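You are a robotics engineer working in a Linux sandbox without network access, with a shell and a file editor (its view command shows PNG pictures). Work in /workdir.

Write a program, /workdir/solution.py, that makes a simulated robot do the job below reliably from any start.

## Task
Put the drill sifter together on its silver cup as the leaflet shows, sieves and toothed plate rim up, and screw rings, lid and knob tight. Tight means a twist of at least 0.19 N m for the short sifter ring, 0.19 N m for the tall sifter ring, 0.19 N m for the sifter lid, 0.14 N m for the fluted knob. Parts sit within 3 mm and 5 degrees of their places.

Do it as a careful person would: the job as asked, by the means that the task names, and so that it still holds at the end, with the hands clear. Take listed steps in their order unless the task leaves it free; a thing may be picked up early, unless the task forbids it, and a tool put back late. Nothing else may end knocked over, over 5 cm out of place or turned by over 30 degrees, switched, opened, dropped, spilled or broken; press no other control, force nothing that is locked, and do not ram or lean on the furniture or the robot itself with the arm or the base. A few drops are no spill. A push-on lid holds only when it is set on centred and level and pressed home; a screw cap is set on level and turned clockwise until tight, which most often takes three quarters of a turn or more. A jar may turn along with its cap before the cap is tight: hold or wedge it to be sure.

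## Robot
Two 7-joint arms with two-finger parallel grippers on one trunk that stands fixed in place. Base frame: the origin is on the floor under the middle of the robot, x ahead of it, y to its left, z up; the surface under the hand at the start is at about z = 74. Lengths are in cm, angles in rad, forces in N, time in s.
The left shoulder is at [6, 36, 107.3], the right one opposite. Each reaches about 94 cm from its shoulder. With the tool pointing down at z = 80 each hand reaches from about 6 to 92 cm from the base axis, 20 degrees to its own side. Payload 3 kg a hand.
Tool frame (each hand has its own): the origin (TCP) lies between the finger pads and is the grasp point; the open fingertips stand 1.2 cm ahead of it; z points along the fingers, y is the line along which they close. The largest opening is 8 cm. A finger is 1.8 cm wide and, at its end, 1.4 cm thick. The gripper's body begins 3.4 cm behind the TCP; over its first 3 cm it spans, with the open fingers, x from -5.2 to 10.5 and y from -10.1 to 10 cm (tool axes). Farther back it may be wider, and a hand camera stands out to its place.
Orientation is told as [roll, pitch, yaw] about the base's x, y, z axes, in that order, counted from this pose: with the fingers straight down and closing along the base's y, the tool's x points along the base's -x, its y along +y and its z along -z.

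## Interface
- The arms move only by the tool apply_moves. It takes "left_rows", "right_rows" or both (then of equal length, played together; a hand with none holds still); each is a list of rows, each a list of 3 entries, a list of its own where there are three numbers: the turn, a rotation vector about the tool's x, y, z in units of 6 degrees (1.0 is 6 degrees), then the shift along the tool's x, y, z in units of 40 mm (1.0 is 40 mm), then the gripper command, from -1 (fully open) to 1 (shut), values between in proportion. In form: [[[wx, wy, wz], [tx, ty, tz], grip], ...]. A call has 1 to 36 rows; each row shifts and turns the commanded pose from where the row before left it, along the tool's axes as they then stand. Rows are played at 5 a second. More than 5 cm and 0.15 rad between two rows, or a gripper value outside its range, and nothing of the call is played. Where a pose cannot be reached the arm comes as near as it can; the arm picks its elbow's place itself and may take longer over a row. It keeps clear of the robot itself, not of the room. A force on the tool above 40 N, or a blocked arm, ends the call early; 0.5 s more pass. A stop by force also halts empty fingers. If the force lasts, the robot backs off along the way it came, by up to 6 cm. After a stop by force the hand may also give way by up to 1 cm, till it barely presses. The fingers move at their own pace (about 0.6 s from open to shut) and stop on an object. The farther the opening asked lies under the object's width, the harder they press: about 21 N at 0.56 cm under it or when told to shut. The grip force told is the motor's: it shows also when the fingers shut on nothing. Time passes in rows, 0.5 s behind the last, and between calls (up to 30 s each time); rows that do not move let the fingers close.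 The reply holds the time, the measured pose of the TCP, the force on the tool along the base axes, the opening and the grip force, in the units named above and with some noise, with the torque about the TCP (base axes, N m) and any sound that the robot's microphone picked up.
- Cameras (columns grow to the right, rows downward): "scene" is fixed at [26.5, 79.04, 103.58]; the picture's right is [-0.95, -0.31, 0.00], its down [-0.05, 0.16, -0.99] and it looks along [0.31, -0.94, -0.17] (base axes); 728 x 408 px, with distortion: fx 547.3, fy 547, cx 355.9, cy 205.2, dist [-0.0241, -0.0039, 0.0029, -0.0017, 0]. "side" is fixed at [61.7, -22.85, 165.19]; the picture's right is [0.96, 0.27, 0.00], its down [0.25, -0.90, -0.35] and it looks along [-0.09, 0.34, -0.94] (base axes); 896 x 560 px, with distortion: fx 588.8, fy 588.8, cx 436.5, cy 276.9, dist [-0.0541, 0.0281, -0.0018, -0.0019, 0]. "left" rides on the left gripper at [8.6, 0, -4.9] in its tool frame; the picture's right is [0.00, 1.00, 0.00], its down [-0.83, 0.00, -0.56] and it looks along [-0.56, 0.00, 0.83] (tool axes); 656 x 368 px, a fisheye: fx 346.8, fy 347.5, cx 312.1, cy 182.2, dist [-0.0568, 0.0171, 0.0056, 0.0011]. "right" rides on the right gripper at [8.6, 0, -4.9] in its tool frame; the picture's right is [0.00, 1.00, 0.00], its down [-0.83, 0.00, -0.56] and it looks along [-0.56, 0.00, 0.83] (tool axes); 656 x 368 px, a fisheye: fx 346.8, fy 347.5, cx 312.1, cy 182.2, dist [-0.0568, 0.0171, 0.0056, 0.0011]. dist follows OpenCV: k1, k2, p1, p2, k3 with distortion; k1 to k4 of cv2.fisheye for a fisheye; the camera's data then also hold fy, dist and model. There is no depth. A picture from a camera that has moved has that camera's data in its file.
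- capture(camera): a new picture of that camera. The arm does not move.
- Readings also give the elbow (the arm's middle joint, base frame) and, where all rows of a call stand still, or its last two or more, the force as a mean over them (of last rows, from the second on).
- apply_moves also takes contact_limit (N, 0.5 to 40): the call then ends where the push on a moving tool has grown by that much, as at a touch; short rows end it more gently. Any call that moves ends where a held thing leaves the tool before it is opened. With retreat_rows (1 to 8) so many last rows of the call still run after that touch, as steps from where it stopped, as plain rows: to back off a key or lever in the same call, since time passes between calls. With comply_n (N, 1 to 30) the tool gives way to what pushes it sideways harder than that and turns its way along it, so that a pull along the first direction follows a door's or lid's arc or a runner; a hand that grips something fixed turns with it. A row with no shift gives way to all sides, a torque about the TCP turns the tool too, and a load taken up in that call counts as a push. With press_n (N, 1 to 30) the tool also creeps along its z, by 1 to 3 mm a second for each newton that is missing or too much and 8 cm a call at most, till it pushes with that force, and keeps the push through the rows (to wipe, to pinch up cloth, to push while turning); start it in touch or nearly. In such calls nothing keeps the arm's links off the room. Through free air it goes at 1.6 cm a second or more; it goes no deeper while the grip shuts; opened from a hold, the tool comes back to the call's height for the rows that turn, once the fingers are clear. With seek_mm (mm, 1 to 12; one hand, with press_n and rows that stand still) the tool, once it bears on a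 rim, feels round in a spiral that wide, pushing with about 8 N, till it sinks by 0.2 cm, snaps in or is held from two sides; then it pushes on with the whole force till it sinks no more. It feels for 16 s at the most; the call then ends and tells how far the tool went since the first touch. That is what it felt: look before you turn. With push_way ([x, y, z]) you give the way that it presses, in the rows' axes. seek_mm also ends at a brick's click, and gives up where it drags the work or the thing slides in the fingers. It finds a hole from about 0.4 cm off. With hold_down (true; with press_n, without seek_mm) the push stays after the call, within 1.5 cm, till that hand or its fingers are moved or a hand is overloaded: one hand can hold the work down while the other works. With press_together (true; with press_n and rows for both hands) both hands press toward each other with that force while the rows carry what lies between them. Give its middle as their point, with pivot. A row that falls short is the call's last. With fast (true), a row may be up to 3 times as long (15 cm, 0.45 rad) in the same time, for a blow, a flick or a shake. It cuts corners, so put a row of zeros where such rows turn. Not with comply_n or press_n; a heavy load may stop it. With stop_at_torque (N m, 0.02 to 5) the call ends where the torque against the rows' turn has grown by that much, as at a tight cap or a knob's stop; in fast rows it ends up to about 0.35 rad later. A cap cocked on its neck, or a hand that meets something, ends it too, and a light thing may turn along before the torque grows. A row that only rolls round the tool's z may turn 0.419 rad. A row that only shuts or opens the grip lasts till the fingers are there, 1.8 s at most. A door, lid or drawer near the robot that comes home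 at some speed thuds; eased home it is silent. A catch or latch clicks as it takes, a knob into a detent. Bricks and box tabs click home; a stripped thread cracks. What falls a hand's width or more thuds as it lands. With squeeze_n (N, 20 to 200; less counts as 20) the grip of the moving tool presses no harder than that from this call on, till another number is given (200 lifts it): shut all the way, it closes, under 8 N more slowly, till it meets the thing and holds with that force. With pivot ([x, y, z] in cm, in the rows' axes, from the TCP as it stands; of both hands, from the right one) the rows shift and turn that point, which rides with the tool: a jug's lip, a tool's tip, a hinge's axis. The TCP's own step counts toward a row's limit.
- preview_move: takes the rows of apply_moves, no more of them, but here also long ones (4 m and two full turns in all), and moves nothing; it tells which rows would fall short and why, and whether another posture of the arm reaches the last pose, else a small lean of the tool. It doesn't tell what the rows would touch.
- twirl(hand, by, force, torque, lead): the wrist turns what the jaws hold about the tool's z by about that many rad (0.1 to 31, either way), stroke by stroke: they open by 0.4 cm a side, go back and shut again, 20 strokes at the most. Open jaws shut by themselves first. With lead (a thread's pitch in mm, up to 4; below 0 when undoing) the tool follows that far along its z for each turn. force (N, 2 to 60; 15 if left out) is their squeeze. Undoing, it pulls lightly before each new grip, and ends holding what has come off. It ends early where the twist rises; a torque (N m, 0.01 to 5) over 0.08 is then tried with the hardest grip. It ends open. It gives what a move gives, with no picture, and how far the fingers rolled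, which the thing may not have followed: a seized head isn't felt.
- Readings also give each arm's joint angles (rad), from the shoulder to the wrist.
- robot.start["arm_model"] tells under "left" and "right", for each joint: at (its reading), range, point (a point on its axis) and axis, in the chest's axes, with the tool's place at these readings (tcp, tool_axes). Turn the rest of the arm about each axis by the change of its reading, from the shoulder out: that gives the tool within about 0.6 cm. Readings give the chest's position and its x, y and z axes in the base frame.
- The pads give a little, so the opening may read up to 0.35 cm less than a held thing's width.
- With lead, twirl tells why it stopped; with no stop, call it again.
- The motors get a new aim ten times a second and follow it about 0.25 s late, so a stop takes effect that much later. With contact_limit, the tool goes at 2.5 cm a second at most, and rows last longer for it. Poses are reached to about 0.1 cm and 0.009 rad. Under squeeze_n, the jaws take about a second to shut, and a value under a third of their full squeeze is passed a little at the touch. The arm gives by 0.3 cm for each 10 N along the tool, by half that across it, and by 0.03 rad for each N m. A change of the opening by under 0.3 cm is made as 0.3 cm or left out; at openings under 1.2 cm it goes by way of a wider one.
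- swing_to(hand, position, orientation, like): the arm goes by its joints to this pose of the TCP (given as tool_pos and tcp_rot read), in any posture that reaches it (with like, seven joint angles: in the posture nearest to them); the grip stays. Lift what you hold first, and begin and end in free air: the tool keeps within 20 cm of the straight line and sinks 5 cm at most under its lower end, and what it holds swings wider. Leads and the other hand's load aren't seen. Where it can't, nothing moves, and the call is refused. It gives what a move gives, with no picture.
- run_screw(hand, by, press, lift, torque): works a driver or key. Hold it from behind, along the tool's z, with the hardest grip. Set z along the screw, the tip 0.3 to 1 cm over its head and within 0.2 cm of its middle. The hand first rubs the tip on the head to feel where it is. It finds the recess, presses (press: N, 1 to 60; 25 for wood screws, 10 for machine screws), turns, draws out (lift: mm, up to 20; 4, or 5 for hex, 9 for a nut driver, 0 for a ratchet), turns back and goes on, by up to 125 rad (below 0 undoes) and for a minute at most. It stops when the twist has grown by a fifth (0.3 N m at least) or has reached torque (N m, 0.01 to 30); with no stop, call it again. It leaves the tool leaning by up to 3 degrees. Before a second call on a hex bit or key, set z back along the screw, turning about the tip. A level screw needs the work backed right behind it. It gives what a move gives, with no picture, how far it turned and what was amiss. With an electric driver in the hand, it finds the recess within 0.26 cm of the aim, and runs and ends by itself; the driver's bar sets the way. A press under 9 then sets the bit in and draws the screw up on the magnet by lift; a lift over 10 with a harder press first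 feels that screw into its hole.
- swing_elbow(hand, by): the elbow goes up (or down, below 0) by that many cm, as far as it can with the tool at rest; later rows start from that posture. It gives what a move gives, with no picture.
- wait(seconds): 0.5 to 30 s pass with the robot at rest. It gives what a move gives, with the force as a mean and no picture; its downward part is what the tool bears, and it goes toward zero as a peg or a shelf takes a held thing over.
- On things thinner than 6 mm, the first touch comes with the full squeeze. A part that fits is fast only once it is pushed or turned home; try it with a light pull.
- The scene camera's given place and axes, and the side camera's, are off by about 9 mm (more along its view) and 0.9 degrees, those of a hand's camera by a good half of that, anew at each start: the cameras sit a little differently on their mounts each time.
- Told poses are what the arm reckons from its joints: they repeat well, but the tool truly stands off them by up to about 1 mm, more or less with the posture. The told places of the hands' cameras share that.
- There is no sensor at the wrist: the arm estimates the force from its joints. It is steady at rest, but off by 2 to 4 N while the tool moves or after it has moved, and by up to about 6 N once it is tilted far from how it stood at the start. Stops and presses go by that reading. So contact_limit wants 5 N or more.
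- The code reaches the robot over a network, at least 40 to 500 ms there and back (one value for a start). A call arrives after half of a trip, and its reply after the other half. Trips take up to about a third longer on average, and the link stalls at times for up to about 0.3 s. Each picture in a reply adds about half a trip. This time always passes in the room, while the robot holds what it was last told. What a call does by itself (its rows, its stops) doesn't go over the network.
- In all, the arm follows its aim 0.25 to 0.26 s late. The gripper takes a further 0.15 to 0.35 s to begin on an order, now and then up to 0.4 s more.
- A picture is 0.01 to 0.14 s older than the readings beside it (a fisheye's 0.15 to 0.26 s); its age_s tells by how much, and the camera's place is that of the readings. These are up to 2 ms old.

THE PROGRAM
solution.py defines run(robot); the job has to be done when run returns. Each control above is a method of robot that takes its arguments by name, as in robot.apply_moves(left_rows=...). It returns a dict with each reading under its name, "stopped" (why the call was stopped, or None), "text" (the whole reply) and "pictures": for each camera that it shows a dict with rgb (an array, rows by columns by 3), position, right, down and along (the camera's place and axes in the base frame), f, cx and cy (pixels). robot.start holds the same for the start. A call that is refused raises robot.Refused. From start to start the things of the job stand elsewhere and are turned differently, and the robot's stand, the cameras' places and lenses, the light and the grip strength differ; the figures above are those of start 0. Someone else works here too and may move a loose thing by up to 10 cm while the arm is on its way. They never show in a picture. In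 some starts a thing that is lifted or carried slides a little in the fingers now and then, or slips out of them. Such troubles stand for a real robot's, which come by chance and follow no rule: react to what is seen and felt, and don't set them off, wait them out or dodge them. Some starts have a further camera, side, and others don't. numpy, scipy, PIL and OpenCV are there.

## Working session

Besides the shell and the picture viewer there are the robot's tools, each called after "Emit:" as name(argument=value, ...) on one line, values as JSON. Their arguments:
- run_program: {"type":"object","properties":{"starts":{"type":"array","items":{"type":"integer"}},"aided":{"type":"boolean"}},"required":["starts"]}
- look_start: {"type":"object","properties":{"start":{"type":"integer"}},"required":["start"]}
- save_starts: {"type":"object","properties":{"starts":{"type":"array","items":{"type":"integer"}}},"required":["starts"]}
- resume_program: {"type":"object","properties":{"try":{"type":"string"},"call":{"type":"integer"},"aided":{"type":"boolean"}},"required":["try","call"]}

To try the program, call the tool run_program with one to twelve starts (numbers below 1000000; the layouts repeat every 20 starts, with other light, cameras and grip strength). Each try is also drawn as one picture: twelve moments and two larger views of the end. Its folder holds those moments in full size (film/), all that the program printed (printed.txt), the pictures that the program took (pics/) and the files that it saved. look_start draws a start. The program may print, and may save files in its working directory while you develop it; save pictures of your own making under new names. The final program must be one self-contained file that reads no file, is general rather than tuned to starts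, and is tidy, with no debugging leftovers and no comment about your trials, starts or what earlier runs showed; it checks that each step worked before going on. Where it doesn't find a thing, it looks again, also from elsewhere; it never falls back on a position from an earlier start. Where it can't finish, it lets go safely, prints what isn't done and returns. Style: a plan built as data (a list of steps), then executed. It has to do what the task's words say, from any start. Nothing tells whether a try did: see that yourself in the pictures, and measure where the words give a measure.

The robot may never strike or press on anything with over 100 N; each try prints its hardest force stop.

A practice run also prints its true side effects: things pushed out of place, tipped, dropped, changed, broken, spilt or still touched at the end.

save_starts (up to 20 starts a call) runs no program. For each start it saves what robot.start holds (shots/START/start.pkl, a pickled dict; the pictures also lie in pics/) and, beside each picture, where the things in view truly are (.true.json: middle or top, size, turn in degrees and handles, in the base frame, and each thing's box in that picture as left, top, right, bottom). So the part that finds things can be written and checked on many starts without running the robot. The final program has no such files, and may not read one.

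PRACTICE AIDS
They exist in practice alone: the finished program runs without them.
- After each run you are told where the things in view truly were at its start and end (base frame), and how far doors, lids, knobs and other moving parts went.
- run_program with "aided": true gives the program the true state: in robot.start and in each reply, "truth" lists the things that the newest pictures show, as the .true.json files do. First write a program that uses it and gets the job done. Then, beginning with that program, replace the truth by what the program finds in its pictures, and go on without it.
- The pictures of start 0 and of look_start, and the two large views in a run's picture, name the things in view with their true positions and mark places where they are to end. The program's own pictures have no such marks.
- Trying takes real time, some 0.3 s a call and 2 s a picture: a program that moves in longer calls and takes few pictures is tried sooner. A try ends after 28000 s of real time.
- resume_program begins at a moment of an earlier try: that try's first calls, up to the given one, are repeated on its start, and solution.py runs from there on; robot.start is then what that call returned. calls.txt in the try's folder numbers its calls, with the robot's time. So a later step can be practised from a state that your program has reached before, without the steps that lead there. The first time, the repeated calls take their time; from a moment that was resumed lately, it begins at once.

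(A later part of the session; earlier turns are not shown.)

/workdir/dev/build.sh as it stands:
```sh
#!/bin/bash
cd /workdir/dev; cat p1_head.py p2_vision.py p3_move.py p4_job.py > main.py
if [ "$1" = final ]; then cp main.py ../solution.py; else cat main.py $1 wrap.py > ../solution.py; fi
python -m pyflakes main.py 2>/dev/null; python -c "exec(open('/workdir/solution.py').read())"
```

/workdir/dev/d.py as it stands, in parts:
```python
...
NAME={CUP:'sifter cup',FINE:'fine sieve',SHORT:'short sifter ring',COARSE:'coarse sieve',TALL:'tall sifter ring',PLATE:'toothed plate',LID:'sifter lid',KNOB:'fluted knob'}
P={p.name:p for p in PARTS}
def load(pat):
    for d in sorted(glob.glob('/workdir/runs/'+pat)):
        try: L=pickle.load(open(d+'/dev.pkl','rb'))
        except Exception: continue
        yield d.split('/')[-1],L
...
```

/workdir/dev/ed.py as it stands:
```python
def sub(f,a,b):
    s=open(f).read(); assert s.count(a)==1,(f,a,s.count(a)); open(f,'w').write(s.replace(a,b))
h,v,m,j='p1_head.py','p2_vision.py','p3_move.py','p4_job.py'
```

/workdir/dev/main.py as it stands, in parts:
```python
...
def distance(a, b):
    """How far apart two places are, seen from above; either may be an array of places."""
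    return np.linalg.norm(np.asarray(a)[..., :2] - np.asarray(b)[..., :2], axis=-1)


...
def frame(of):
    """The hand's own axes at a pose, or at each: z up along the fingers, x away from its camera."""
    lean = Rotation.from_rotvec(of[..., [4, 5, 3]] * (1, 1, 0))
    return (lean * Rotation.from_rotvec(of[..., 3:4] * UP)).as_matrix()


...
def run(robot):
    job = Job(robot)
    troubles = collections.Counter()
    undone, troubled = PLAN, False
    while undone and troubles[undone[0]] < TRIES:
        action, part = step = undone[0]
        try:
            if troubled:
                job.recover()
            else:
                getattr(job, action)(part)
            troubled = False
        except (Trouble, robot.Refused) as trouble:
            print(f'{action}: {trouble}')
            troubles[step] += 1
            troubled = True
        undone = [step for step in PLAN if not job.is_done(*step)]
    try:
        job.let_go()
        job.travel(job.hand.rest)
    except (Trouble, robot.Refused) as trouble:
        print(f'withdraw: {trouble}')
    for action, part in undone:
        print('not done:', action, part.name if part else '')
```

```bash
cd /workdir/dev; for s in 23 17 14 1 15 11 0 2 5 7 9 12; do echo "== $s"; grep -v "survey\| cal \| s2[29] \|peck\|sits\|PUT\|DONE\| seat \|\^ call\|not done\|on purpose\|release\|END\|grip.*pitch 0.0$" ../runs/033_start$s/dev.txt | sed 's/\[[0-9]* t[0-9]*\] //; s/DROP \([a-z ]*\) \[\([0-9.-]*\), \([0-9.-]*\), [0-9.-]*, [0-9.-]*,/DROP \1 \2 \3 lean/' | uniq -c | cut -c7-135 | head -22; done
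```

```text
== 23
1 DROP cup 61.99 7.88 lean 0.21, 0.22] cup[53.4, 13.2] z73.8 t174 y-63
1 examined cup [53.2, 12.5, 76.05] [0.0, -0.0, -1.0] [53.4, 13.2, 76.3] cup[53.4, 13.2] z73.8 t174 y-63
1    ~ call 74: coarse sieve [23.3, -10.1, 5.1] -> [11.3, -13.9, 5.2] tilt 0
1 turned over
1 shifted [54.14, 10.01, 74.0] cup[54.2, 9.9] z74.0 t0 y52
1 examined cup [54.1, 9.7, 76.05] [0.0, 0.0, 1.0] [54.2, 9.9, 76.0] cup[54.2, 9.9] z74.0 t0 y52
1    ! call 106 ['_dropping', 'travel', 'move'] stopped in row 4 (left hand): the held thing left the tool; the commanded pose is
1 put_on: what the left hand held has slipped out
1 examined fine sieve [69.52, 9.43, 74.65] [-0.01, 0.01, 1.0] [69.5, 9.6, 74.6] fine s[69.5, 9.6] z74.0 t0 y33
1 DROP short ring 60.72 -3.19 lean -0.41, 0.44] short [50.8, -10.3] z74.0 t178 y43
1 examined short ring [50.77, -10.5, 75.52] [0.01, 0.01, -1.0] [50.8, -10.3, 75.6] short [50.8, -10.3] z74.0 t178 y43
1 turned over
1 shifted [52.08, -10.0, 74.0] short [52.0, -9.8] z74.0 t0 y35
1 examined short ring [52.01, -9.95, 75.57] [-0.01, 0.02, 1.0] [52.0, -9.8, 75.5] short [52.0, -9.8] z74.0 t0 y35
1 put_on: the coarse sieve is not where it was
1    swing call 311 [-2.124, -0.497, 2.169, 1.44, 0.428, 1.768, 0.042] -> [-0.401, -0.789, 0.007, 2.641, 0.005, 1.286, -0.396] No
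1 put_on: the coarse sieve is not where it was
1    swing call 346 [-2.124, -0.499, 2.171, 1.438, 0.426, 1.766, 0.037] -> [-0.401, -0.789, 0.007, 2.642, 0.003, 1.286, -0.396] N
1 put_on: the coarse sieve is not where it was
1    swing call 381 [-1.96, -0.712, 1.826, 1.415, 0.648, 1.869, -0.103] -> [-0.401, -0.789, 0.01, 2.641, 0.002, 1.288, -0.394] No
1 put_on: the coarse sieve is not where it was
1    swing call 416 [-1.955, -0.745, 1.787, 1.41, 0.682, 1.894, -0.124] -> [-0.4, -0.791, 0.007, 2.641, 0.003, 1.288, -0.396] Non
== 17
1 DROP cup 58.67 15.1 lean 0.13, 0.27] cup[36.8, 18.8] z49.3 t32 y-177
1    ~ call 39: sifter cup [17.8, 10.1, 7.5] -> [17.0, 11.8, 6.9] tilt 13
1    ~ call 54: sifter lid [58.9, 21.7, 75.4] -> [62.9, 16.9, 75.4] tilt 0
1    ~ call 55: sifter lid [62.9, 16.9, 75.4] -> [65.0, 14.3, 75.4] tilt 0
5 put_on: the cup is not where it was
1    swing call 237 [-1.993, -0.635, 1.922, 1.428, 0.574, 1.829, -0.056] -> [-0.4, -0.789, 0.007, 2.641, 0.003, 1.29, -0.393] Non
2 put_on: the cup is not where it was
== 14
1 DROP cup 53.76 14.64 lean -0.21, 0.21] cup[24.3, 2.3] z8.2 t32 y118
1    ~ call 38: sifter cup [48.3, 10.2, 2.8] -> [85.4, -9.2, 2.8] tilt 90
1    ~ call 39: sifter cup [85.4, -9.2, 2.8] -> [95.7, -2.7, 2.8] tilt 90
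2 put_on: the cup is not where it was
1    swing call 114 [-2.129, -0.482, 2.189, 1.449, 0.412, 1.759, 0.051] -> [-0.396, -0.789, 0.003, 2.641, 0.003, 1.288, -0.398] N
1 put_on: the cup is not where it was
1    swing call 149 [-1.977, -0.684, 1.864, 1.415, 0.621, 1.854, -0.089] -> [-0.401, -0.789, 0.007, 2.642, 0.005, 1.288, -0.401] 
1 put_on: the cup is not where it was
1    swing call 184 [-1.972, -0.684, 1.859, 1.424, 0.625, 1.855, -0.084] -> [-0.4, -0.789, 0.003, 2.641, 0.005, 1.29, -0.401] Non
1 put_on: the cup is not where it was
1    swing call 219 [-1.977, -0.684, 1.864, 1.415, 0.621, 1.861, -0.087] -> [-0.398, -0.791, 0.005, 2.642, 0.002, 1.286, -0.396] 
1 put_on: the cup is not where it was
1    swing call 254 [-1.979, -0.67, 1.88, 1.421, 0.611, 1.848, -0.079] -> [-0.398, -0.791, 0.005, 2.642, 0.0, 1.288, -0.394] None
1 put_on: the cup is not where it was
== 1
1 DROP cup 50.88 -1.09 lean -0.0, 0.0] cup[43.1, -3.1] z74.3 t89 y-102
1 examined cup [43.0, -2.4, 76.8] [-0.99, 0.13, 0.0] [43.1, -2.8, 76.8] cup[43.1, -2.8] z73.7 t90 y-103
1 grip right cup [45.03, -2.67, 76.8] cup[43.2, -2.4] z73.4 t91 y-94 w 5.51 lean -1.13 pitch 0.45
1 shifted [42.04, -13.97, 74.0] cup[42.0, -14.2] z74.0 t0 y60
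1    swing call 76 [1.777, -0.522, -0.667, 2.44, -1.089, 1.625, -0.951] -> [-0.398, -0.791, 0.005, 2.642, 0.003, 1.286, -0.4] Non
1 examined cup [42.0, -14.1, 76.05] [0.0, 0.0, 1.0] [42.0, -14.2, 76.0] cup[42.0, -14.2] z74.0 t0 y60
1 DROP tall ring 48.51 13.31 lean 0.24, 0.18] tall r[39.4, 15.5] z73.9 t90 y179
1 examined tall ring [39.29, 15.62, 76.86] [0.03, 1.0, 0.0] [39.3, 15.5, 76.8] tall r[39.3, 15.5] z74.0 t90 y179
1    ~ call 212: tall sifter ring [49.9, 20.0, 77.3] -> [49.6, 18.7, 76.0] tilt 0
1 shifted [50.01, 19.98, 74.0] tall r[49.6, 18.7] z74.0 t0 y139
1 examined tall ring [49.68, 18.81, 76.02] [-0.0, 0.01, 1.0] [49.6, 18.7, 76.0] tall r[49.6, 18.7] z74.0 t0 y139
1    ~ call 325: sifter cup [41.1, -15.9, 76.0] -> [42.4, -13.9, 76.0] tilt 0
1    ~ call 325: fine sieve [41.1, -15.9, 78.2] -> [42.3, -13.9, 78.2] tilt 0
1    ~ call 325: coarse sieve [41.1, -15.9, 80.6] -> [42.4, -13.8, 80.6] tilt 0
1    ~ call 325: toothed plate [41.1, -15.9, 84.0] -> [42.3, -13.7, 84.3] tilt 8
1    ~ call 325: short sifter ring [41.1, -15.9, 79.0] -> [42.4, -13.9, 79.0] tilt 0
1    ~ call 325: tall sifter ring [41.1, -15.9, 81.9] -> [42.4, -13.9, 81.9] tilt 0
1 DROP lid 35.65 -23.94 lean 0.55, 0.24] lid[21.4, -3.1] z42.7 t64 y89
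1    swing call 358 [-2.049, 1.019, 2.334, 2.498, -0.667, 1.499, -0.564] -> [-0.403, -0.787, 0.009, 2.639, 0.009, 1.292, -0.4] No
2 put_on: the lid is not where it was
1    swing call 426 [-1.941, -0.792, 1.733, 1.405, 0.73, 1.922, -0.148] -> [-0.401, -0.789, 0.009, 2.641, 0.003, 1.288, -0.398] N
2 put_on: the lid is not where it was
== 15
1 DROP cup 58.09 -24.88 lean -0.3, -0.0] cup[56.3, -23.2] z74.0 t0 y70
1 examined cup [56.1, -23.0, 76.05] [0.0, 0.0, 1.0] [56.3, -23.2, 76.0] cup[56.3, -23.2] z74.0 t0 y70
1 DROP coarse sieve 51.07 -6.04 lean 0.42, 0.43] coarse[46.3, -4.2] z74.0 t0 y82
1 examined coarse sieve [46.24, -4.23, 74.62] [-0.0, 0.01, 1.0] [46.3, -4.2, 74.6] coarse[46.3, -4.2] z74.0 t0 y82
1 grip left tall ring [61.8, 24.99, 74.0] tall r[61.8, 25.0] z74.0 t0 y-25 w 5.54 lean -0.15 pitch 0.15
1 shifted [54.11, 16.04, 74.0] tall r[54.1, 16.0] z74.0 t0 y-37
1 DROP tall ring 49.15 -0.56 lean 0.0, 0.0] tall r[48.8, -3.5] z74.0 t0 y-37
1 examined tall ring [48.72, -3.51, 76.02] [-0.0, 0.01, 1.0] [48.8, -3.5, 76.0] tall r[48.8, -3.5] z74.0 t0 y-37
1 DROP toothed plate 45.24 -9.38 lean 0.0, 0.0] toothe[45.4, -10.2] z74.0 t0 y14
1 examined toothed plate [45.26, -10.24, 74.62] [0.0, 0.0, 1.0] [45.4, -10.2, 74.6] toothe[45.4, -10.2] z74.0 t0 y14
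== 11
1 DROP cup 63.51 -9.42 lean 0.26, 0.54] cup[52.0, -16.4] z73.1 t90 y-105
1    ~ call 38: sifter cup [48.6, -29.7, 76.8] -> [47.1, -35.5, 76.8] tilt 90
1 examined cup [46.7, -36.4, 76.8] [-0.97, 0.26, 0.0] [46.8, -36.5, 76.8] cup[46.8, -36.5] z72.9 t90 y-105
1 grip right cup [48.68, -36.93, 76.8] cup[46.8, -36.4] z72.8 t90 y-104 w 5.54 lean -1.12 pitch 0.45
1 shifted [49.94, -34.01, 74.0] cup[50.0, -34.1] z74.0 t0 y-16
1 examined cup [49.9, -34.1, 76.05] [0.0, 0.0, 1.0] [50.0, -34.1, 76.0] cup[50.0, -34.1] z74.0 t0 y-16
1 put_on: the fine sieve may not stand upright
1    swing call 97 [-1.651, -0.538, 2.199, 1.389, 0.604, 1.707, 0.552] -> [-0.401, -0.792, 0.007, 2.644, 0.007, 1.285, -0.401] No
1 examined fine sieve [54.76, -22.67, 74.6] [0.04, 0.01, 1.0] [54.9, -22.6, 74.6] fine s[54.9, -22.6] z74.0 t0 y164
1 DROP fine sieve 50.98 -17.68 lean -0.26, 0.14] fine s[53.1, -24.0] z74.0 t180 y-110
1 examined fine sieve [52.96, -23.99, 74.58] [-0.05, -0.01, -1.0] [53.1, -24.0, 74.6] fine s[53.1, -24.0] z74.0 t180 y-110
1 turned over
1 shifted [62.12, -12.02, 74.0] fine s[62.0, -12.1] z74.0 t0 y163
1 examined fine sieve [61.92, -12.13, 74.65] [0.01, -0.01, 1.0] [62.0, -12.1, 74.6] fine s[62.0, -12.1] z74.0 t0 y163
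1 DROP tall ring 51.53 -2.53 lean 0.23, 0.2] tall r[42.8, 5.7] z73.9 t173 y30
1 examined tall ring [42.64, 5.45, 76.07] [-0.0, 0.01, -1.0] [42.6, 5.4, 76.0] tall r[42.6, 5.4] z74.0 t180 y22
1 turned over
1 shifted [62.08, 4.03, 74.0] tall r[62.0, 4.1] z74.0 t0 y8
1 examined tall ring [61.9, 4.08, 76.01] [0.01, 0.0, 1.0] [62.0, 4.1, 76.0] tall r[62.0, 4.1] z74.0 t0 y8
1 DROP toothed plate 58.94 2.93 lean 0.11, 0.28] toothe[56.5, 1.0] z74.0 t0 y97
1 examined toothed plate [56.51, 1.02, 74.57] [-0.0, -0.02, 1.0] [56.5, 1.0, 74.6] toothe[56.5, 1.0] z74.0 t0 y97
== 0
1 DROP cup 56.57 16.13 lean 0.18, 0.24] cup[63.8, 17.0] z74.0 t180 y-32
1 examined cup [63.7, 17.2, 76.05] [0.0, -0.0, -1.0] [63.8, 17.0, 76.0] cup[63.8, 17.0] z74.0 t180 y-32
1 turned over
1 shifted [46.02, 6.11, 74.0] cup[45.9, 6.3] z74.0 t0 y58
1 examined cup [45.8, 6.3, 76.05] [0.0, 0.0, 1.0] [45.9, 6.3, 76.0] cup[45.9, 6.3] z74.0 t0 y58
1 DROP short ring 50.51 13.94 lean -0.0, 0.0] short [53.8, 19.0] z72.8 t103 y132
1 examined short ring [51.83, 16.32, 75.58] [-0.02, 0.03, -1.0] [53.8, 19.0, 76.9] short [53.8, 19.0] z72.8 t103 y132
1    ~ call 129: short sifter ring [53.8, 19.0, 76.9] -> [51.9, 16.3, 75.6] tilt 180
1 turned over
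1 shifted [56.0, 15.92, 74.0] short [55.9, 15.7] z74.0 t0 y-67
1 examined short ring [55.95, 15.78, 75.56] [0.01, -0.0, 1.0] [55.9, 15.7, 75.5] short [55.9, 15.7] z74.0 t0 y-67
1 DROP toothed plate 55.09 5.14 lean 0.0, 0.0] toothe[54.0, 5.0] z74.0 t0 y-107
1 examined toothed plate [54.01, 5.18, 74.56] [0.0, -0.01, 1.0] [54.0, 5.0, 74.6] toothe[54.0, 5.0] z74.0 t0 y-107
1 DROP lid 49.64 -4.87 lean -0.22, 0.2] lid[29.4, -19.2] z11.3 t28 y-86
1 put_on: the lid is not where it was
1    swing call 391 [-1.962, -0.719, 1.819, 1.412, 0.651, 1.878, -0.103] -> [-0.398, -0.787, 0.005, 2.639, 0.003, 1.29, -0.396] N
2 put_on: the lid is not where it was
1    swing call 459 [-1.936, -0.815, 1.709, 1.407, 0.752, 1.927, -0.162] -> [-0.401, -0.789, 0.007, 2.641, 0.007, 1.288, -0.396] 
2 put_on: the lid is not where it was
1    swing call 527 [-1.932, -0.846, 1.677, 1.4, 0.778, 1.948, -0.176] -> [-0.401, -0.787, 0.009, 2.639, 0.005, 1.292, -0.396] No
2 put_on: the lid is not where it was
== 2
1 DROP short ring 57.27 -2.95 lean 0.0, 0.0] short [59.8, 1.1] z74.0 t0 y28
1 examined short ring [59.76, 0.93, 75.52] [0.0, -0.01, 1.0] [59.8, 1.1, 75.5] short [59.8, 1.1] z74.0 t0 y28
1    ~ call 166: toothed plate [52.7, 17.6, 74.6] -> [57.5, 20.7, 74.6] tilt 0
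1 DROP tall ring 54.67 17.17 lean 0.17, 0.25] tall r[43.7, 16.9] z73.1 t125 y87
1 examined tall ring [46.68, 15.55, 76.07] [-0.0, -0.0, -1.0] [46.7, 15.7, 76.0] tall r[46.7, 15.7] z74.0 t180 y71
1 turned over
1 shifted [54.04, -5.91, 74.0] tall r[54.0, -5.9] z74.0 t0 y-61
1 examined tall ring [53.93, -6.05, 76.03] [-0.0, -0.01, 1.0] [54.0, -5.9, 76.0] tall r[54.0, -5.9] z74.0 t0 y-61
1 DROP toothed plate 53.07 12.18 lean 0.33, 0.5] toothe[45.0, 20.9] z74.0 t0 y161
1 examined toothed plate [44.98, 20.74, 74.63] [0.01, 0.03, 1.0] [45.0, 20.9, 74.6] toothe[45.0, 20.9] z74.0 t0 y161
1   slide [0.02, -0.02, -0.11] [0.0, 0.0] lid[50.3, 6.0] z92.6 t0 y172
== 5
1 DROP coarse sieve 47.62 -9.4 lean -0.0, 0.0] coarse[48.3, -7.7] z74.0 t0 y63
1 examined coarse sieve [48.24, -7.57, 74.6] [-0.0, 0.01, 1.0] [48.3, -7.7, 74.6] coarse[48.3, -7.7] z74.0 t0 y63
1 DROP toothed plate 56.89 15.93 lean 0.0, 0.3] toothe[55.2, 13.4] z74.0 t0 y-153
1 examined toothed plate [54.99, 13.38, 74.58] [0.02, 0.01, 1.0] [55.2, 13.4, 74.6] toothe[55.2, 13.4] z74.0 t0 y-153
1 grip left toothed plate [54.96, 13.39, 74.0] toothe[55.1, 13.4] z74.0 t0 y-153 w 4.24 lean 0.3 pitch 0.3
1 shifted [50.0, 19.93, 74.0] toothe[50.0, 20.0] z74.0 t0 y-165
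1 DROP lid 53.28 -6.59 lean -0.4, 0.45] lid[37.4, -17.5] z74.1 t2 y175
1 examined lid [37.24, -17.6, 75.42] [0.01, 0.01, 1.0] [37.5, -17.6, 75.4] lid[37.5, -17.6] z74.0 t0 y172
== 7
1    ~ call 25: tall sifter ring [60.7, 14.4, 76.0] -> [54.3, 14.6, 76.0] tilt 0
1 DROP fine sieve 45.79 -2.94 lean -0.22, 0.2] fine s[44.4, -0.5] z73.9 t5 y-127
1 examined fine sieve [44.28, -0.53, 74.64] [-0.0, 0.01, 1.0] [44.4, -0.4, 74.6] fine s[44.4, -0.4] z74.0 t0 y-123
1   slide [-0.08, -0.0, -0.11] [0.0, -0.0] fine s[43.2, 5.3] z86.1 t0 y-179
1   slide [0.03, -0.06, -0.11] [0.0, 0.0] coarse[43.6, 4.6] z88.6 t0 y109
1 DROP toothed plate 51.19 19.45 lean 0.0, 0.0] toothe[50.5, 17.4] z74.0 t0 y-135
1 examined toothed plate [50.49, 17.14, 74.6] [0.0, 0.01, 1.0] [50.5, 17.4, 74.6] toothe[50.5, 17.4] z74.0 t0 y-135
1 DROP knob 52.55 3.65 lean -0.16, 0.25] knob[46.7, -4.6] z74.0 t180 y-146
1 examined knob [46.63, -4.73, 75.06] [0.02, -0.0, -1.0] [46.7, -4.6, 75.0] knob[46.7, -4.6] z74.0 t180 y-146
1 grip right knob [46.6, -4.8, 76.06] knob[46.7, -4.6] z74.0 t180 y-146 w 2.7 lean -2.85 pitch 0.3
1 turned over
1 shifted [50.11, -9.98, 74.0] knob[50.2, -9.9] z74.0 t0 y9
1 examined knob [50.1, -10.2, 74.97] [-0.03, -0.01, 1.0] [50.2, -9.9, 75.0] knob[50.2, -9.9] z74.0 t0 y9
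== 9
1    ~ call 31: sifter cup [53.7, -3.9, 76.0] -> [52.4, -11.5, 76.0] tilt 0
1 DROP short ring 59.08 -15.64 lean -0.13, 0.27] short [32.9, -14.0] z1.5 t128 y131
1    ~ call 55: short sifter ring [88.4, -42.0, 2.8] -> [85.3, -92.4, 2.8] tilt 90
1    ~ call 56: short sifter ring [85.3, -92.4, 2.8] -> [76.5, -109.5, 2.8] tilt 90
1    ~ call 58: short sifter ring [75.4, -109.2, 2.8] -> [74.2, -108.9, 2.8] tilt 90
7 put_on: the short ring is not where it was
== 12
1 DROP short ring 52.37 3.7 lean -0.5, 0.33] short [34.4, -10.4] z25.9 t158 y-48
7 put_on: the short ring is not where it was
```

```bash
cd /workdir/dev; cat > u40.py <<'E'
from u23 import *
import collections,sys
np.set_printoptions(suppress=True,linewidth=200)
R=collections.defaultdict(list)
for pat in sys.argv[1:]:
  for name,L in load(pat):
    for i,e in enumerate(L):
        if e['kind']=='pic' and e['grasp'] and 'look_at_stack' in e['at'] and i+2<len(L) and L[i+1]['at'][-2:]==['seat','lower']:
            p=P[e['grasp'][0]]; top=P[e['built'][-1]]; m=L[i+1]; T=m['T']; F=frame(e['tool'])
            off=((np.array(T[NAME[p]]['centre'])-T['sifter cup']['centre'])@F)[:2]
            k=i+2; n=0
            while 'seat' in L[k]['at'] and 'release' not in L[k]['at'] and L[k]['kind']=='move': n+=1; k+=1
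            after=L[k]['T']; drag=distance(after['sifter cup']['centre'],T['sifter cup']['centre'])
            R[p.name].append(np.r_[off,n,drag])
            if np.hypot(*off)>.27 or drag>.6: print(name,p.name,off.round(2),n,round(drag,1),'tilts',after[NAME[p]]['tilt'],after[NAME[top]]['tilt'])
for k,a in R.items():
    a=np.array(a); print(f'{k:14}',len(a),'mean',a.mean(0).round(2),'sd',a.std(0).round(2),'max',np.abs(a).max(0).round(2))
E
python u40.py '032_*' '033_*'; grep -B6 -A14 "call 325: sifter cup" ../runs/033_start1/dev.txt | grep -v "~" | cut -c1-190 | head -12
```

```text
032_start16 lid [ 0.15 -0.11] 1 0.7 tilts 0 0
033_start0 toothed plate [-0.16 -0.23] 1 0.0 tilts 0 0
033_start5 knob [ 0.24 -0.2 ] 1 0.0 tilts 0 0
fine sieve     21 mean [-0.01 -0.01  1.14  0.08] sd [0.1  0.08 0.35 0.12] max [0.24 0.19 2.   0.51]
short ring     19 mean [ 0.02 -0.01  1.    0.07] sd [0.09 0.08 0.   0.14] max [0.21 0.17 1.   0.57]
coarse sieve   18 mean [-0.03  0.01  1.11  0.06] sd [0.06 0.07 0.31 0.09] max [0.13 0.15 2.   0.36]
tall ring      18 mean [0.04 0.03 1.   0.05] sd [0.11 0.05 0.   0.06] max [0.22 0.12 1.   0.14]
toothed plate  18 mean [-0.04 -0.02  1.11  0.04] sd [0.07 0.08 0.31 0.09] max [0.16 0.23 2.   0.36]
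lid            16 mean [ 0.06 -0.03  1.    0.07] sd [0.08 0.07 0.   0.17] max [0.19 0.17 1.   0.71]
knob           16 mean [ 0.08 -0.05  1.12  0.13] sd [0.08 0.1  0.33 0.09] max [0.24 0.24 2.   0.32]
[309 t522] grip right toothed plate [35.71, 18.74, 74.0] toothe[35.6, 18.7] z74.0 t0 y25 w 4.26 lean -0.0 pitch 0.0
[313 t533]   peck True off [-0.1, -0.1] z 83.4 t 0 0 est 83.39
[314 t534] seat right est [41.15, -15.72, 83.39] toothe[41.1, -15.9] z83.4 t0 y23 cup[41.1, -15.9] z74.0 t0 y146 under tall r[41.1, -15.9] z79.8 t0 y-63
[316 t535] sits True [41.11, -15.76] toothe[41.1, -15.9] z83.4 t0 y23
[316 t535] PUT toothe[41.1, -15.9] z83.4 t0 y23 site [41.11, -15.76] cup[41.1, -15.9] z74.0 t0 y146
[323 t549] grip left lid [32.89, -27.92, 74.0] lid[32.8, -28.0] z74.0 t0 y25 w 5.51 lean 0.0 pitch 0.0
   ^ call 325 ['_dropping', 'note']: sifter lid in hand [0.11, -0.1, -0.22, 2.33] -> [4.08, -9.8, -44.13, 4.27]
DROP lid [35.65, -23.94, 82.54, -1.16, 0.55, 0.24] lid[21.4, -3.1] z42.7 t64 y89
put_on: dropped on purpose
   ^ call 326 ['let_go', 'note']: sifter lid in hand [4.08, -9.8, -44.13, 4.27] -> [25.52, -14.48, -81.21, 6.0]
[327 t555] release ['let_go', '<lambda>'] [39.88, -21.06, 88.71, -1.16, 0.55, 0.24]
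[335 t566] survey True lid[39.8, -20.9]e28.9U cup[42.3, -13.6]e0.3 knob[39.0, -1.3]e0.3
```

```bash
cd /workdir/dev; python - <<'E'
from ed import *
sub(j,'''        print('not done:', action, part.name if part else '')
''','''        print('not done:', action, part.name if part else '')
    if not undone:
        print('The sifter is together, and rings, lid and knob are tight.')
''')
E
./build.sh final; awk 'length>120' main.py; cp ../solution.py old/sol_034.py; grep -n "truth\|open(\|pickle\|start [0-9]" ../solution.py; wc -l ../solution.py; sed -n '/    def seat/,/    def sits/p' ../solution.py
```

```text
1415 ../solution.py
    def seat(self, part):
        """Fetch a part and let it go in its seat on the stack.

        A ring or the lid is let go just over its thread: held, it would jerk the stack as the
        thread takes, and toss the disc under it.
        """
        self.make_room(ahead=len(self.built) == 1)
        top, scout = self.stack_top(), self.upright_grip(part, self.site)[1]
        if scout:       # the empty hand gets closer to the stack, and so finds it more exactly
            self.use(scout)
            self.look_at_stack(lambda site: pose((*site, top + LOOK_HEIGHT), scout.bearing(self.site)))
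        scouted = self.places[CUP]
        self.take(part, self.site)
        hand = self.hand
        bottom = TABLE + part.seat + (THREAD_DEPTH if part.thread else 0)
        over_disc = self.built[-1].outline == DISC

        def over(site, z):
            return self.grasp.upright((*site, z), hand.bearing(self.site))

        def height():
            now = hand.measured()
            return (now[:3] + frame(now) @ self.grasp.foot)[2] - bottom

        for again in (False, True):
            self.follow_slide(self.look_at_stack(lambda site: over(site, top + PEEK_HEIGHT)))
            if hand is scout and not again and distance(self.site, scouted) < 0.25:
                self.places[CUP] = scouted
            hand.lower(over(self.site, top + HOVER))
            for offset in PECKS if over_disc else PECKS[:1]:
                site = self.site + about_z(hand.bearing(self.site))[:2, :2] @ offset
                hand.add(over(site, top + 0.5), step=0.5)
                touched = hand.lower(over(site, top + 0.2), top + 0.2 - bottom + (-0.35 if over_disc else 0.5), limit=6)
                if touched and not over_disc and height() > 0.15:
                    hand.add_rest(3)
                    hand.play(press_n=6, seek_mm=4)
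                if (touched or over_disc) and height() < (0.58 if part.thread else 0.15):
                    self.release()
                    self.turned[part] = 0.0
                    return
                hand.lift(over(site, top + 0.5)[2])
        raise Trouble(f'the {part.name} does not go into its seat')

    def sits(self, part):
```

Emit:
run_program(starts=[100,101,102,103,104,105,106,107,108,109,110,111])

```text
start 100: the program ran to its end; ended at 610 s after 338 calls; force stops 0; side effects: none; picture: runs/034_start100/film.png
truly, at the start (base frame, cm): sifter cup middle [65.1, 24.3, 76.0], turned -107.0 degrees; fine sieve middle [63.7, -18.4, 74.6], turned -90.0 degrees; coarse sieve middle [64.5, -6.3, 74.6], turned 76.0 degrees; toothed plate middle [63.6, 5.4, 74.6], turned -98.0 degrees; short sifter ring middle [52.1, 16.4, 75.5], turned -169.0 degrees; tall sifter ring middle [55.0, -3.3, 76.0], turned 52.0 degrees; sifter lid middle [53.0, -12.9, 75.4], turned -62.0 degrees; fluted knob middle [45.1, 22.2, 75.0], turned 129.0 degrees; leaflet middle [81.9, 1.8, 87.3], turned -90.0 degrees
truly, at the end (base frame, cm): sifter cup middle [48.4, 4.3, 76.0], turned 139.0 degrees; fine sieve middle [48.4, 4.3, 78.2], turned -178.0 degrees; coarse sieve middle [48.4, 4.3, 80.6], turned -35.0 degrees; toothed plate middle [48.4, 4.3, 84.0], turned -122.0 degrees; short sifter ring middle [48.4, 4.3, 79.0], turned 138.0 degrees; tall sifter ring middle [48.4, 4.3, 81.9], turned 41.0 degrees; sifter lid middle [48.4, 4.3, 84.6], turned -80.0 degrees; fluted knob middle [48.4, 4.3, 86.1], turned 109.0 degrees; teal t-shirt middle [57.6, -61.0, 76.4], its own corners (two of the hem, then the upper outer ends) [[56.9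, -58.0, 74.1], [55.7, -60.2, 74.1], [59.9, -65.9, 74.1], [49.6, -59.4, 74.7]], the middle of its top edge [63.7, -60.9, 75.0], 23% lying open
The sifter is together, and rings, lid and knob are tight.

start 101: the program ran to its end; ended at 602 s after 332 calls; force stops 0; side effects: none; picture: runs/034_start101/film.png
truly, at the start (base frame, cm): sifter cup middle [53.7, 4.1, 76.0], turned -106.0 degrees; fine sieve middle [51.0, -24.5, 74.6], turned -57.0 degrees; coarse sieve middle [45.9, 10.3, 74.6], turned -174.0 degrees; toothed plate middle [35.6, 18.6, 74.6], turned 25.0 degrees; short sifter ring middle [50.8, -4.9, 75.5], turned -179.0 degrees; tall sifter ring middle [50.1, 20.4, 76.0], turned -79.0 degrees; sifter lid middle [32.8, -28.0, 75.4], turned 25.0 degrees; fluted knob middle [39.8, -1.7, 75.0], turned -82.0 degrees; leaflet middle [70.4, -1.9, 87.3], turned -92.0 degrees
truly, at the end (base frame, cm): sifter cup middle [40.7, -15.1, 76.0], turned 26.0 degrees; fine sieve middle [40.7, -15.1, 78.2], turned 106.0 degrees; coarse sieve middle [40.7, -15.1, 80.6], turned 33.0 degrees; toothed plate middle [40.7, -15.1, 84.0], turned -56.0 degrees; short sifter ring middle [40.7, -15.1, 79.0], turned -18.0 degrees; tall sifter ring middle [40.7, -15.1, 81.9], turned 121.0 degrees; sifter lid middle [40.7, -15.1, 84.6], turned -34.0 degrees; fluted knob middle [40.7, -15.1, 86.1], turned -110.0 degrees; teal t-shirt middle [47.6, -61.0, 76.4], its own corners (two of the hem, then the upper outer ends) [[46.9, -58.0, 74.1], [45.7, -60.2, 74.1], [49.9, -65.9, 74.1], [39.6, -59.4, 74.7]], the middle of its top edge [53.7, -60.9, 75.0], 23% lying open
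The sifter is together, and rings, lid and knob are tight.

start 102: the program ran to its end; ended at 672 s after 352 calls; force stops 0; side effects: none; picture: runs/034_start102/film.png
truly, at the start (base frame, cm): sifter cup middle [50.1, 8.7, 76.0], turned 88.0 degrees; fine sieve middle [51.1, 33.9, 74.6], turned -72.0 degrees; coarse sieve middle [67.4, 21.9, 74.6], turned 120.0 degrees; toothed plate middle [52.7, 17.6, 74.6], turned -137.0 degrees; short sifter ring middle [60.2, -7.4, 75.5], turned 26.0 degrees; tall sifter ring middle [58.2, 25.4, 76.0], turned 93.0 degrees; sifter lid middle [64.0, 3.8, 75.4], turned 167.0 degrees; fluted knob middle [59.0, 36.4, 75.0], turned -97.0 degrees; leaflet middle [82.1, 18.7, 87.3], turned -90.0 degrees; teal t-shirt middle [57.6, -46.0, 76.4], its own corners (two of the hem, then the upper outer ends) [[56.9, -43.0, 74.1], [55.7, -45.2, 74.1], [60.0, -50.9, 74.1], [49.6, -44.3, 74.7]], the middle of its top edge [63.7, -45.9, 75.0], 23% lying open
truly, at the end (base frame, cm): sifter cup middle [52.8, 4.3, 76.0], turned 117.0 degrees; fine sieve middle [52.8, 4.3, 78.2], turned -44.0 degrees; coarse sieve middle [52.8, 4.3, 80.6], turned -117.0 degrees; toothed plate middle [52.8, 4.3, 84.0], turned 145.0 degrees; short sifter ring middle [52.8, 4.3, 79.0], turned 56.0 degrees; tall sifter ring middle [52.8, 4.3, 81.9], turned -111.0 degrees; sifter lid middle [52.8, 4.3, 84.6], turned 84.0 degrees; fluted knob middle [52.8, 4.3, 86.1], turned -124.0 degrees; teal t-shirt middle [57.6, -46.0, 76.4], its own corners (two of the hem, then the upper outer ends) [[56.9, -43.0, 74.1], [55.7, -45.2, 74.1], [60.0, -50.9, 74.1], [49.6, -44.3, 74.7]], the middle of its top edge [63.7, -45.9, 75.0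], 23% lying open
The sifter is together, and rings, lid and knob are tight.

start 103: the program ran to its end; ended at 636 s after 356 calls; force stops 0; side effects: none; picture: runs/034_start103/film.png
truly, at the start (base frame, cm): sifter cup middle [68.5, 18.1, 76.0], turned -172.0 degrees; fine sieve middle [70.8, 9.6, 74.6], turned 33.0 degrees; coarse sieve middle [53.9, 6.9, 74.6], turned -67.0 degrees; toothed plate middle [54.4, 36.4, 74.6], turned 83.0 degrees; short sifter ring middle [65.4, -12.7, 75.5], turned -138.0 degrees; tall sifter ring middle [72.8, 36.9, 76.0], turned 118.0 degrees; sifter lid middle [51.2, 23.7, 75.4], turned -107.0 degrees; fluted knob middle [59.0, 25.1, 75.0], turned -23.0 degrees; teal t-shirt middle [62.6, -46.0, 76.4], its own corners (two of the hem, then the upper outer ends) [[61.9, -43.0, 74.1], [60.7, -45.2, 74.1], [65.0, -50.9, 74.1], [54.6, -44.3, 74.7]], the middle of its top edge [68.7, -45.9, 75.0], 23% lying open; leaflet middle [87.3, 9.8, 87.3], turned -90.0 degrees
truly, at the end (base frame, cm): sifter cup middle [52.3, -6.8, 76.0], turned 67.0 degrees; fine sieve middle [52.3, -6.8, 78.2], turned -131.0 degrees; coarse sieve middle [52.3, -6.8, 80.6], turned -139.0 degrees; toothed plate middle [52.3, -6.8, 84.0], turned 67.0 degrees; short sifter ring middle [52.3, -6.8, 79.0], turned 108.0 degrees; tall sifter ring middle [52.3, -6.8, 81.9], turned 50.0 degrees; sifter lid middle [52.3, -6.8, 84.6], turned -124.0 degrees; fluted knob middle [52.3, -6.8, 86.1], turned -30.0 degrees; teal t-shirt middle [62.6, -46.0, 76.4], its own corners (two of the hem, then the upper outer ends) [[61.9, -43.0, 74.1], [60.7, -45.2, 74.1], [65.0, -50.9, 74.1], [54.6, -44.3, 74.7]], the middle of its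 top edge [68.7, -45.9, 75.0], 23% lying open
The sifter is together, and rings, lid and knob are tight.

start 104: the program ran to its end; ended at 830 s after 450 calls; force stops 0; side effects: none; picture: runs/034_start104/film.png
truly, at the start (base frame, cm): sifter cup middle [53.1, -18.4, 76.0], turned -111.0 degrees; fine sieve middle [52.6, 13.6, 74.6], turned 153.0 degrees; coarse sieve middle [66.8, 16.8, 74.6], turned -126.0 degrees; toothed plate middle [67.2, 6.5, 74.6], turned -106.0 degrees; short sifter ring middle [52.4, -4.4, 75.5], turned 83.0 degrees; tall sifter ring middle [66.2, 25.4, 76.0], turned 60.0 degrees; sifter lid middle [62.1, -8.8, 75.4], turned 5.0 degrees; fluted knob middle [59.0, 8.2, 75.0], turned 75.0 degrees; leaflet middle [85.1, 6.2, 87.3], turned -91.0 degrees; teal t-shirt middle [62.6, -61.0, 76.4], its own corners (two of the hem, then the upper outer ends) [[61.9, -58.0, 74.1], [60.7, -60.2, 74.1], [65.0, -65.9, 74.1], [54.6, -59.3, 74.7]], the middle of its top edge [68.7, -60.9, 75.0], 23% lying open
truly, at the end (base frame, cm): sifter cup middle [53.7, -20.6, 76.0], turned -60.0 degrees; fine sieve middle [53.7, -20.6, 78.2], turned -154.0 degrees; coarse sieve middle [53.6, -20.7, 80.6], turned -50.0 degrees; toothed plate middle [53.7, -20.6, 84.0], turned 8.0 degrees; short sifter ring middle [53.7, -20.6, 79.0], turned 128.0 degrees; tall sifter ring middle [53.7, -20.6, 81.9], turned 144.0 degrees; sifter lid middle [53.7, -20.6, 84.6], turned -145.0 degrees; fluted knob middle [53.7, -20.6, 86.1], turned 13.0 degrees; teal t-shirt middle [62.6, -61.0, 76.4], its own corners (two of the hem, then the upper outer ends) [[61.9, -58.0, 74.1], [60.7, -60.2, 74.1], [65.0, -65.9, 74.1], [54.6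, -59.3, 74.7]], the middle of its top edge [68.7, -60.9, 75.0], 23% lying open
put_on: what the right hand held has slipped out
put_on: what the left hand held has slipped out
put_on: the lid did not stay in its seat
The sifter is together, and rings, lid and knob are tight.

start 105: the program ran to its end; ended at 568 s after 344 calls; force stops 0; side effects: none; picture: runs/034_start105/film.png
truly, at the start (base frame, cm): sifter cup middle [53.9, 5.6, 76.0], turned 112.0 degrees; fine sieve middle [53.3, -3.4, 74.6], turned 117.0 degrees; coarse sieve middle [45.0, -16.4, 74.6], turned 63.0 degrees; toothed plate middle [58.4, 19.6, 74.6], turned -140.0 degrees; short sifter ring middle [39.5, -4.8, 75.5], turned 74.0 degrees; tall sifter ring middle [44.0, 17.9, 76.0], turned -143.0 degrees; sifter lid middle [52.5, -24.3, 75.4], turned 173.0 degrees; fluted knob middle [39.5, 2.7, 75.0], turned -51.0 degrees; leaflet middle [76.3, 8.0, 87.3], turned -88.0 degrees; teal t-shirt middle [52.6, -61.0, 76.4], its own corners (two of the hem, then the upper outer ends) [[51.9, -58.0, 74.1], [50.7, -60.2, 74.1], [54.9, -65.9, 74.1], [44.6, -59.4, 74.7]], the middle of its top edge [58.7, -60.9, 75.0], 23% lying open
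truly, at the end (base frame, cm): sifter cup middle [55.8, 12.3, 76.0], turned -146.0 degrees; fine sieve middle [55.8, 12.3, 78.2], turned -97.0 degrees; coarse sieve middle [55.8, 12.3, 80.6], turned -119.0 degrees; toothed plate middle [55.8, 12.3, 84.0], turned 80.0 degrees; short sifter ring middle [55.8, 12.3, 79.0], turned 177.0 degrees; tall sifter ring middle [55.8, 12.3, 81.9], turned 72.0 degrees; sifter lid middle [55.8, 12.3, 84.6], turned 86.0 degrees; fluted knob middle [55.8, 12.3, 86.1], turned -74.0 degrees; teal t-shirt middle [52.6, -61.0, 76.4], its own corners (two of the hem, then the upper outer ends) [[51.9, -58.0, 74.1], [50.7, -60.2, 74.1], [54.9, -65.9, 74.1], [44.6, -59.4, 74.7]], the middle of its top edge [58.7, -60.9, 75.0], 23% lying open
put_on: what the right hand held has slipped out
The sifter is together, and rings, lid and knob are tight.

start 106: the program ran to its end; ended at 722 s after 398 calls; force stops 0; side effects: none; picture: runs/034_start106/film.png
truly, at the start (base frame, cm): sifter cup middle [54.6, 13.2, 76.0], turned -53.0 degrees; fine sieve middle [49.7, -13.7, 74.6], turned -48.0 degrees; coarse sieve middle [46.5, 12.0, 74.6], turned -99.0 degrees; toothed plate middle [62.5, 5.5, 74.6], turned -6.0 degrees; short sifter ring middle [61.7, -4.4, 75.5], turned 133.0 degrees; tall sifter ring middle [49.2, 3.1, 76.0], turned 176.0 degrees; sifter lid middle [46.3, -26.1, 75.4], turned 84.0 degrees; fluted knob middle [57.8, -12.8, 75.0], turned 92.0 degrees; leaflet middle [80.2, -6.6, 87.3], turned -88.0 degrees
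truly, at the end (base frame, cm): sifter cup middle [60.4, 18.1, 76.0], turned 70.0 degrees; fine sieve middle [60.4, 18.1, 78.2], turned 93.0 degrees; coarse sieve middle [60.4, 18.1, 80.6], turned 89.0 degrees; toothed plate middle [60.4, 18.0, 84.0], turned -94.0 degrees; short sifter ring middle [60.4, 18.1, 79.0], turned -131.0 degrees; tall sifter ring middle [60.4, 18.1, 81.9], turned 2.0 degrees; sifter lid middle [60.4, 18.1, 84.6], turned -2.0 degrees; fluted knob middle [60.4, 18.1, 86.1], turned 71.0 degrees; teal t-shirt middle [57.6, -66.0, 76.4], its own corners (two of the hem, then the upper outer ends) [[56.9, -63.0, 74.1], [55.7, -65.2, 74.1], [59.9, -70.9, 74.1], [49.6, -64.4, 74.7]], the middle of its top edge [63.7, -65.9, 75.0], 23% lying open
put_on: what the left hand held has slipped out
put_on: what the left hand held has slipped out
put_on: what the left hand held has slipped out
The sifter is together, and rings, lid and knob are tight.

start 107: the program ran to its end; ended at 630 s after 376 calls; force stops 0; side effects: none; picture: runs/034_start107/film.png
truly, at the start (base frame, cm): sifter cup middle [43.2, 5.5, 76.0], turned -27.0 degrees; fine sieve middle [49.7, -15.0, 74.6], turned -122.0 degrees; coarse sieve middle [54.8, 22.4, 74.6], turned 100.0 degrees; toothed plate middle [55.4, 30.7, 74.6], turned -135.0 degrees; short sifter ring middle [44.0, 22.7, 75.5], turned 15.0 degrees; tall sifter ring middle [60.7, 14.4, 76.0], turned -10.0 degrees; sifter lid middle [46.9, -5.1, 75.4], turned 21.0 degrees; fluted knob middle [61.1, 5.3, 75.0], turned 69.0 degrees; leaflet middle [77.0, 5.0, 87.3], turned -93.0 degrees
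truly, at the end (base frame, cm): sifter cup middle [44.4, 6.0, 76.0], turned -36.0 degrees; fine sieve middle [44.4, 5.9, 78.2], turned -129.0 degrees; coarse sieve middle [44.4, 5.9, 80.6], turned -85.0 degrees; toothed plate middle [44.4, 5.9, 84.0], turned 89.0 degrees; short sifter ring middle [44.4, 6.0, 79.0], turned 5.0 degrees; tall sifter ring middle [44.4, 6.0, 81.9], turned 136.0 degrees; sifter lid middle [44.4, 6.0, 84.6], turned -109.0 degrees; fluted knob middle [44.4, 6.0, 86.1], turned 10.0 degrees; teal t-shirt middle [52.6, -51.0, 76.4], its own corners (two of the hem, then the upper outer ends) [[51.9, -48.0, 74.1], [50.7, -50.2, 74.1], [55.0, -55.9, 74.1], [44.6, -49.3, 74.7]], the middle of its top edge [58.7, -50.9, 75.0], 23% lying open
The sifter is together, and rings, lid and knob are tight.

start 108: the program ran to its end; ended at 595 s after 366 calls; force stops 0; side effects: none; picture: runs/034_start108/film.png
truly, at the start (base frame, cm): sifter cup middle [54.9, 8.2, 76.0], turned 20.0 degrees; fine sieve middle [39.1, 13.9, 74.6], turned 57.0 degrees; coarse sieve middle [37.1, 32.5, 74.6], turned -27.0 degrees; toothed plate middle [49.6, 18.3, 74.6], turned 54.0 degrees; short sifter ring middle [39.9, 4.7, 75.5], turned -113.0 degrees; tall sifter ring middle [49.7, 33.7, 76.0], turned 105.0 degrees; sifter lid middle [48.0, -7.5, 75.4], turned -95.0 degrees; fluted knob middle [40.0, -14.1, 75.0], turned -144.0 degrees; leaflet middle [72.1, 13.2, 87.3], turned -90.0 degrees
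truly, at the end (base frame, cm): sifter cup middle [55.9, 3.7, 76.0], turned 55.0 degrees; fine sieve middle [55.9, 3.8, 78.2], turned 77.0 degrees; coarse sieve middle [55.9, 3.7, 80.6], turned 68.0 degrees; toothed plate middle [55.9, 3.7, 84.0], turned -123.0 degrees; short sifter ring middle [55.9, 3.7, 79.0], turned -77.0 degrees; tall sifter ring middle [55.9, 3.7, 81.9], turned -152.0 degrees; sifter lid middle [55.9, 3.7, 84.6], turned 118.0 degrees; fluted knob middle [55.9, 3.7, 86.1], turned 134.0 degrees; teal t-shirt middle [47.6, -51.0, 76.4], its own corners (two of the hem, then the upper outer ends) [[46.9, -48.0, 74.1], [45.7, -50.2, 74.1], [49.9, -55.9, 74.1], [39.6, -49.4, 74.7]], the middle of its top edge [53.7, -50.9, 75.0], 23% lying open
The sifter is together, and rings, lid and knob are tight.

start 109: the program ran to its end; ended at 794 s after 393 calls; force stops 0; side effects: none; picture: runs/034_start109/film.png
truly, at the start (base frame, cm): sifter cup middle [53.7, -3.9, 76.0], turned -167.0 degrees; fine sieve middle [64.6, -6.4, 74.6], turned 42.0 degrees; coarse sieve middle [68.1, 32.3, 74.6], turned 176.0 degrees; toothed plate middle [58.9, 9.3, 74.6], turned -135.0 degrees; short sifter ring middle [66.1, -20.2, 75.5], turned 51.0 degrees; tall sifter ring middle [68.6, 18.2, 76.0], turned -70.0 degrees; sifter lid middle [54.9, 19.9, 75.4], turned -139.0 degrees; fluted knob middle [60.8, 29.1, 75.0], turned 179.0 degrees; leaflet middle [86.1, 14.7, 87.3], turned -91.0 degrees; teal t-shirt middle [62.6, -51.0, 76.4], its own corners (two of the hem, then the upper outer ends) [[61.9, -48.0, 74.1], [60.7, -50.2, 74.1], [65.0, -55.9, 74.1], [54.6, -49.3, 74.7]], the middle of its top edge [68.7, -50.9,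 75.0], 23% lying open
truly, at the end (base frame, cm): sifter cup middle [55.2, -3.7, 76.0], turned -103.0 degrees; fine sieve middle [55.2, -3.7, 78.2], turned -5.0 degrees; coarse sieve middle [55.2, -3.7, 80.6], turned -44.0 degrees; toothed plate middle [55.2, -3.7, 84.0], turned 104.0 degrees; short sifter ring middle [55.2, -3.7, 79.0], turned 104.0 degrees; tall sifter ring middle [55.2, -3.7, 81.9], turned 57.0 degrees; sifter lid middle [55.2, -3.7, 84.6], turned 89.0 degrees; fluted knob middle [55.2, -3.7, 86.1], turned 171.0 degrees; teal t-shirt middle [62.6, -51.0, 76.4], its own corners (two of the hem, then the upper outer ends) [[61.9, -48.0, 74.1], [60.7, -50.2, 74.1], [65.0, -55.9, 74.1], [54.6, -49.3, 74.7]], the middle of its top edge [68.7, -50.9, 75.0], 23% lying open
put_on: what the left hand held has slipped out
put_on: what the left hand held has slipped out
The sifter is together, and rings, lid and knob are tight.

start 110: the program ran to its end; ended at 739 s after 422 calls; force stops 0; side effects: none; picture: runs/034_start110/film.png
truly, at the start (base frame, cm): sifter cup middle [59.5, 15.2, 76.0], turned -25.0 degrees; fine sieve middle [51.0, 8.4, 74.6], turned -96.0 degrees; coarse sieve middle [68.3, 27.8, 74.6], turned 33.0 degrees; toothed plate middle [50.5, 28.9, 74.6], turned -165.0 degrees; short sifter ring middle [63.8, -6.9, 75.5], turned -32.0 degrees; tall sifter ring middle [66.3, 5.5, 76.0], turned -139.0 degrees; sifter lid middle [58.6, -19.9, 75.4], turned -144.0 degrees; fluted knob middle [53.7, -6.4, 75.0], turned 140.0 degrees; leaflet middle [83.6, 2.5, 87.3], turned -93.0 degrees
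truly, at the end (base frame, cm): sifter cup middle [63.6, 13.8, 76.0], turned 121.0 degrees; fine sieve middle [63.6, 13.8, 78.2], turned 44.0 degrees; coarse sieve middle [63.7, 13.8, 80.6], turned -116.0 degrees; toothed plate middle [63.6, 13.8, 84.0], turned 139.0 degrees; short sifter ring middle [63.6, 13.8, 79.0], turned 120.0 degrees; tall sifter ring middle [63.6, 13.8, 81.9], turned -68.0 degrees; sifter lid middle [63.6, 13.8, 84.6], turned 172.0 degrees; fluted knob middle [63.6, 13.8, 86.2], turned -22.0 degrees; teal t-shirt middle [62.6, -56.0, 76.4], its own corners (two of the hem, then the upper outer ends) [[61.9, -53.0, 74.1], [60.7, -55.2, 74.1], [64.9, -60.9, 74.1], [54.6, -54.4, 74.7]], the middle of its top edge [68.7, -55.9, 75.0], 23% lying open
put_on: the tall ring is not where it was
put_on: the knob did not stay in its seat
The sifter is together, and rings, lid and knob are tight.

start 111: the program ran to its end; ended at 872 s after 419 calls; force stops 0; side effects: none; picture: runs/034_start111/film.png
truly, at the start (base frame, cm): sifter cup middle [64.3, -8.0, 76.0], turned 92.0 degrees; fine sieve middle [54.9, -22.6, 74.6], turned 164.0 degrees; coarse sieve middle [56.8, 22.0, 74.6], turned -45.0 degrees; toothed plate middle [66.3, 15.7, 74.6], turned 119.0 degrees; short sifter ring middle [62.0, 0.9, 75.5], turned 94.0 degrees; tall sifter ring middle [54.9, 10.9, 76.0], turned 31.0 degrees; sifter lid middle [52.6, -4.9, 75.4], turned -109.0 degrees; fluted knob middle [47.2, 9.3, 75.0], turned -85.0 degrees; leaflet middle [82.9, 7.8, 87.3], turned -89.0 degrees
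truly, at the end (base frame, cm): sifter cup middle [52.2, -18.0, 76.0], turned 118.0 degrees; fine sieve middle [52.3, -18.0, 78.2], turned -171.0 degrees; coarse sieve middle [52.2, -18.1, 80.6], turned 119.0 degrees; toothed plate middle [52.2, -18.0, 84.0], turned 7.0 degrees; short sifter ring middle [52.2, -18.0, 79.0], turned 106.0 degrees; tall sifter ring middle [52.2, -18.0, 81.9], turned -178.0 degrees; sifter lid middle [52.2, -18.0, 84.6], turned 165.0 degrees; fluted knob middle [52.2, -18.0, 86.1], turned -96.0 degrees; teal t-shirt middle [57.6, -61.0, 76.4], its own corners (two of the hem, then the upper outer ends) [[56.9, -58.0, 74.1], [55.7, -60.2, 74.1], [60.0, -65.9, 74.1], [49.6, -59.3, 74.7]], the middle of its top edge [63.7, -60.9, 75.0], 23% lying open
put_on: what the right hand held has slipped out
put_on: the cup is not where it was
The sifter is together, and rings, lid and knob are tight.
```

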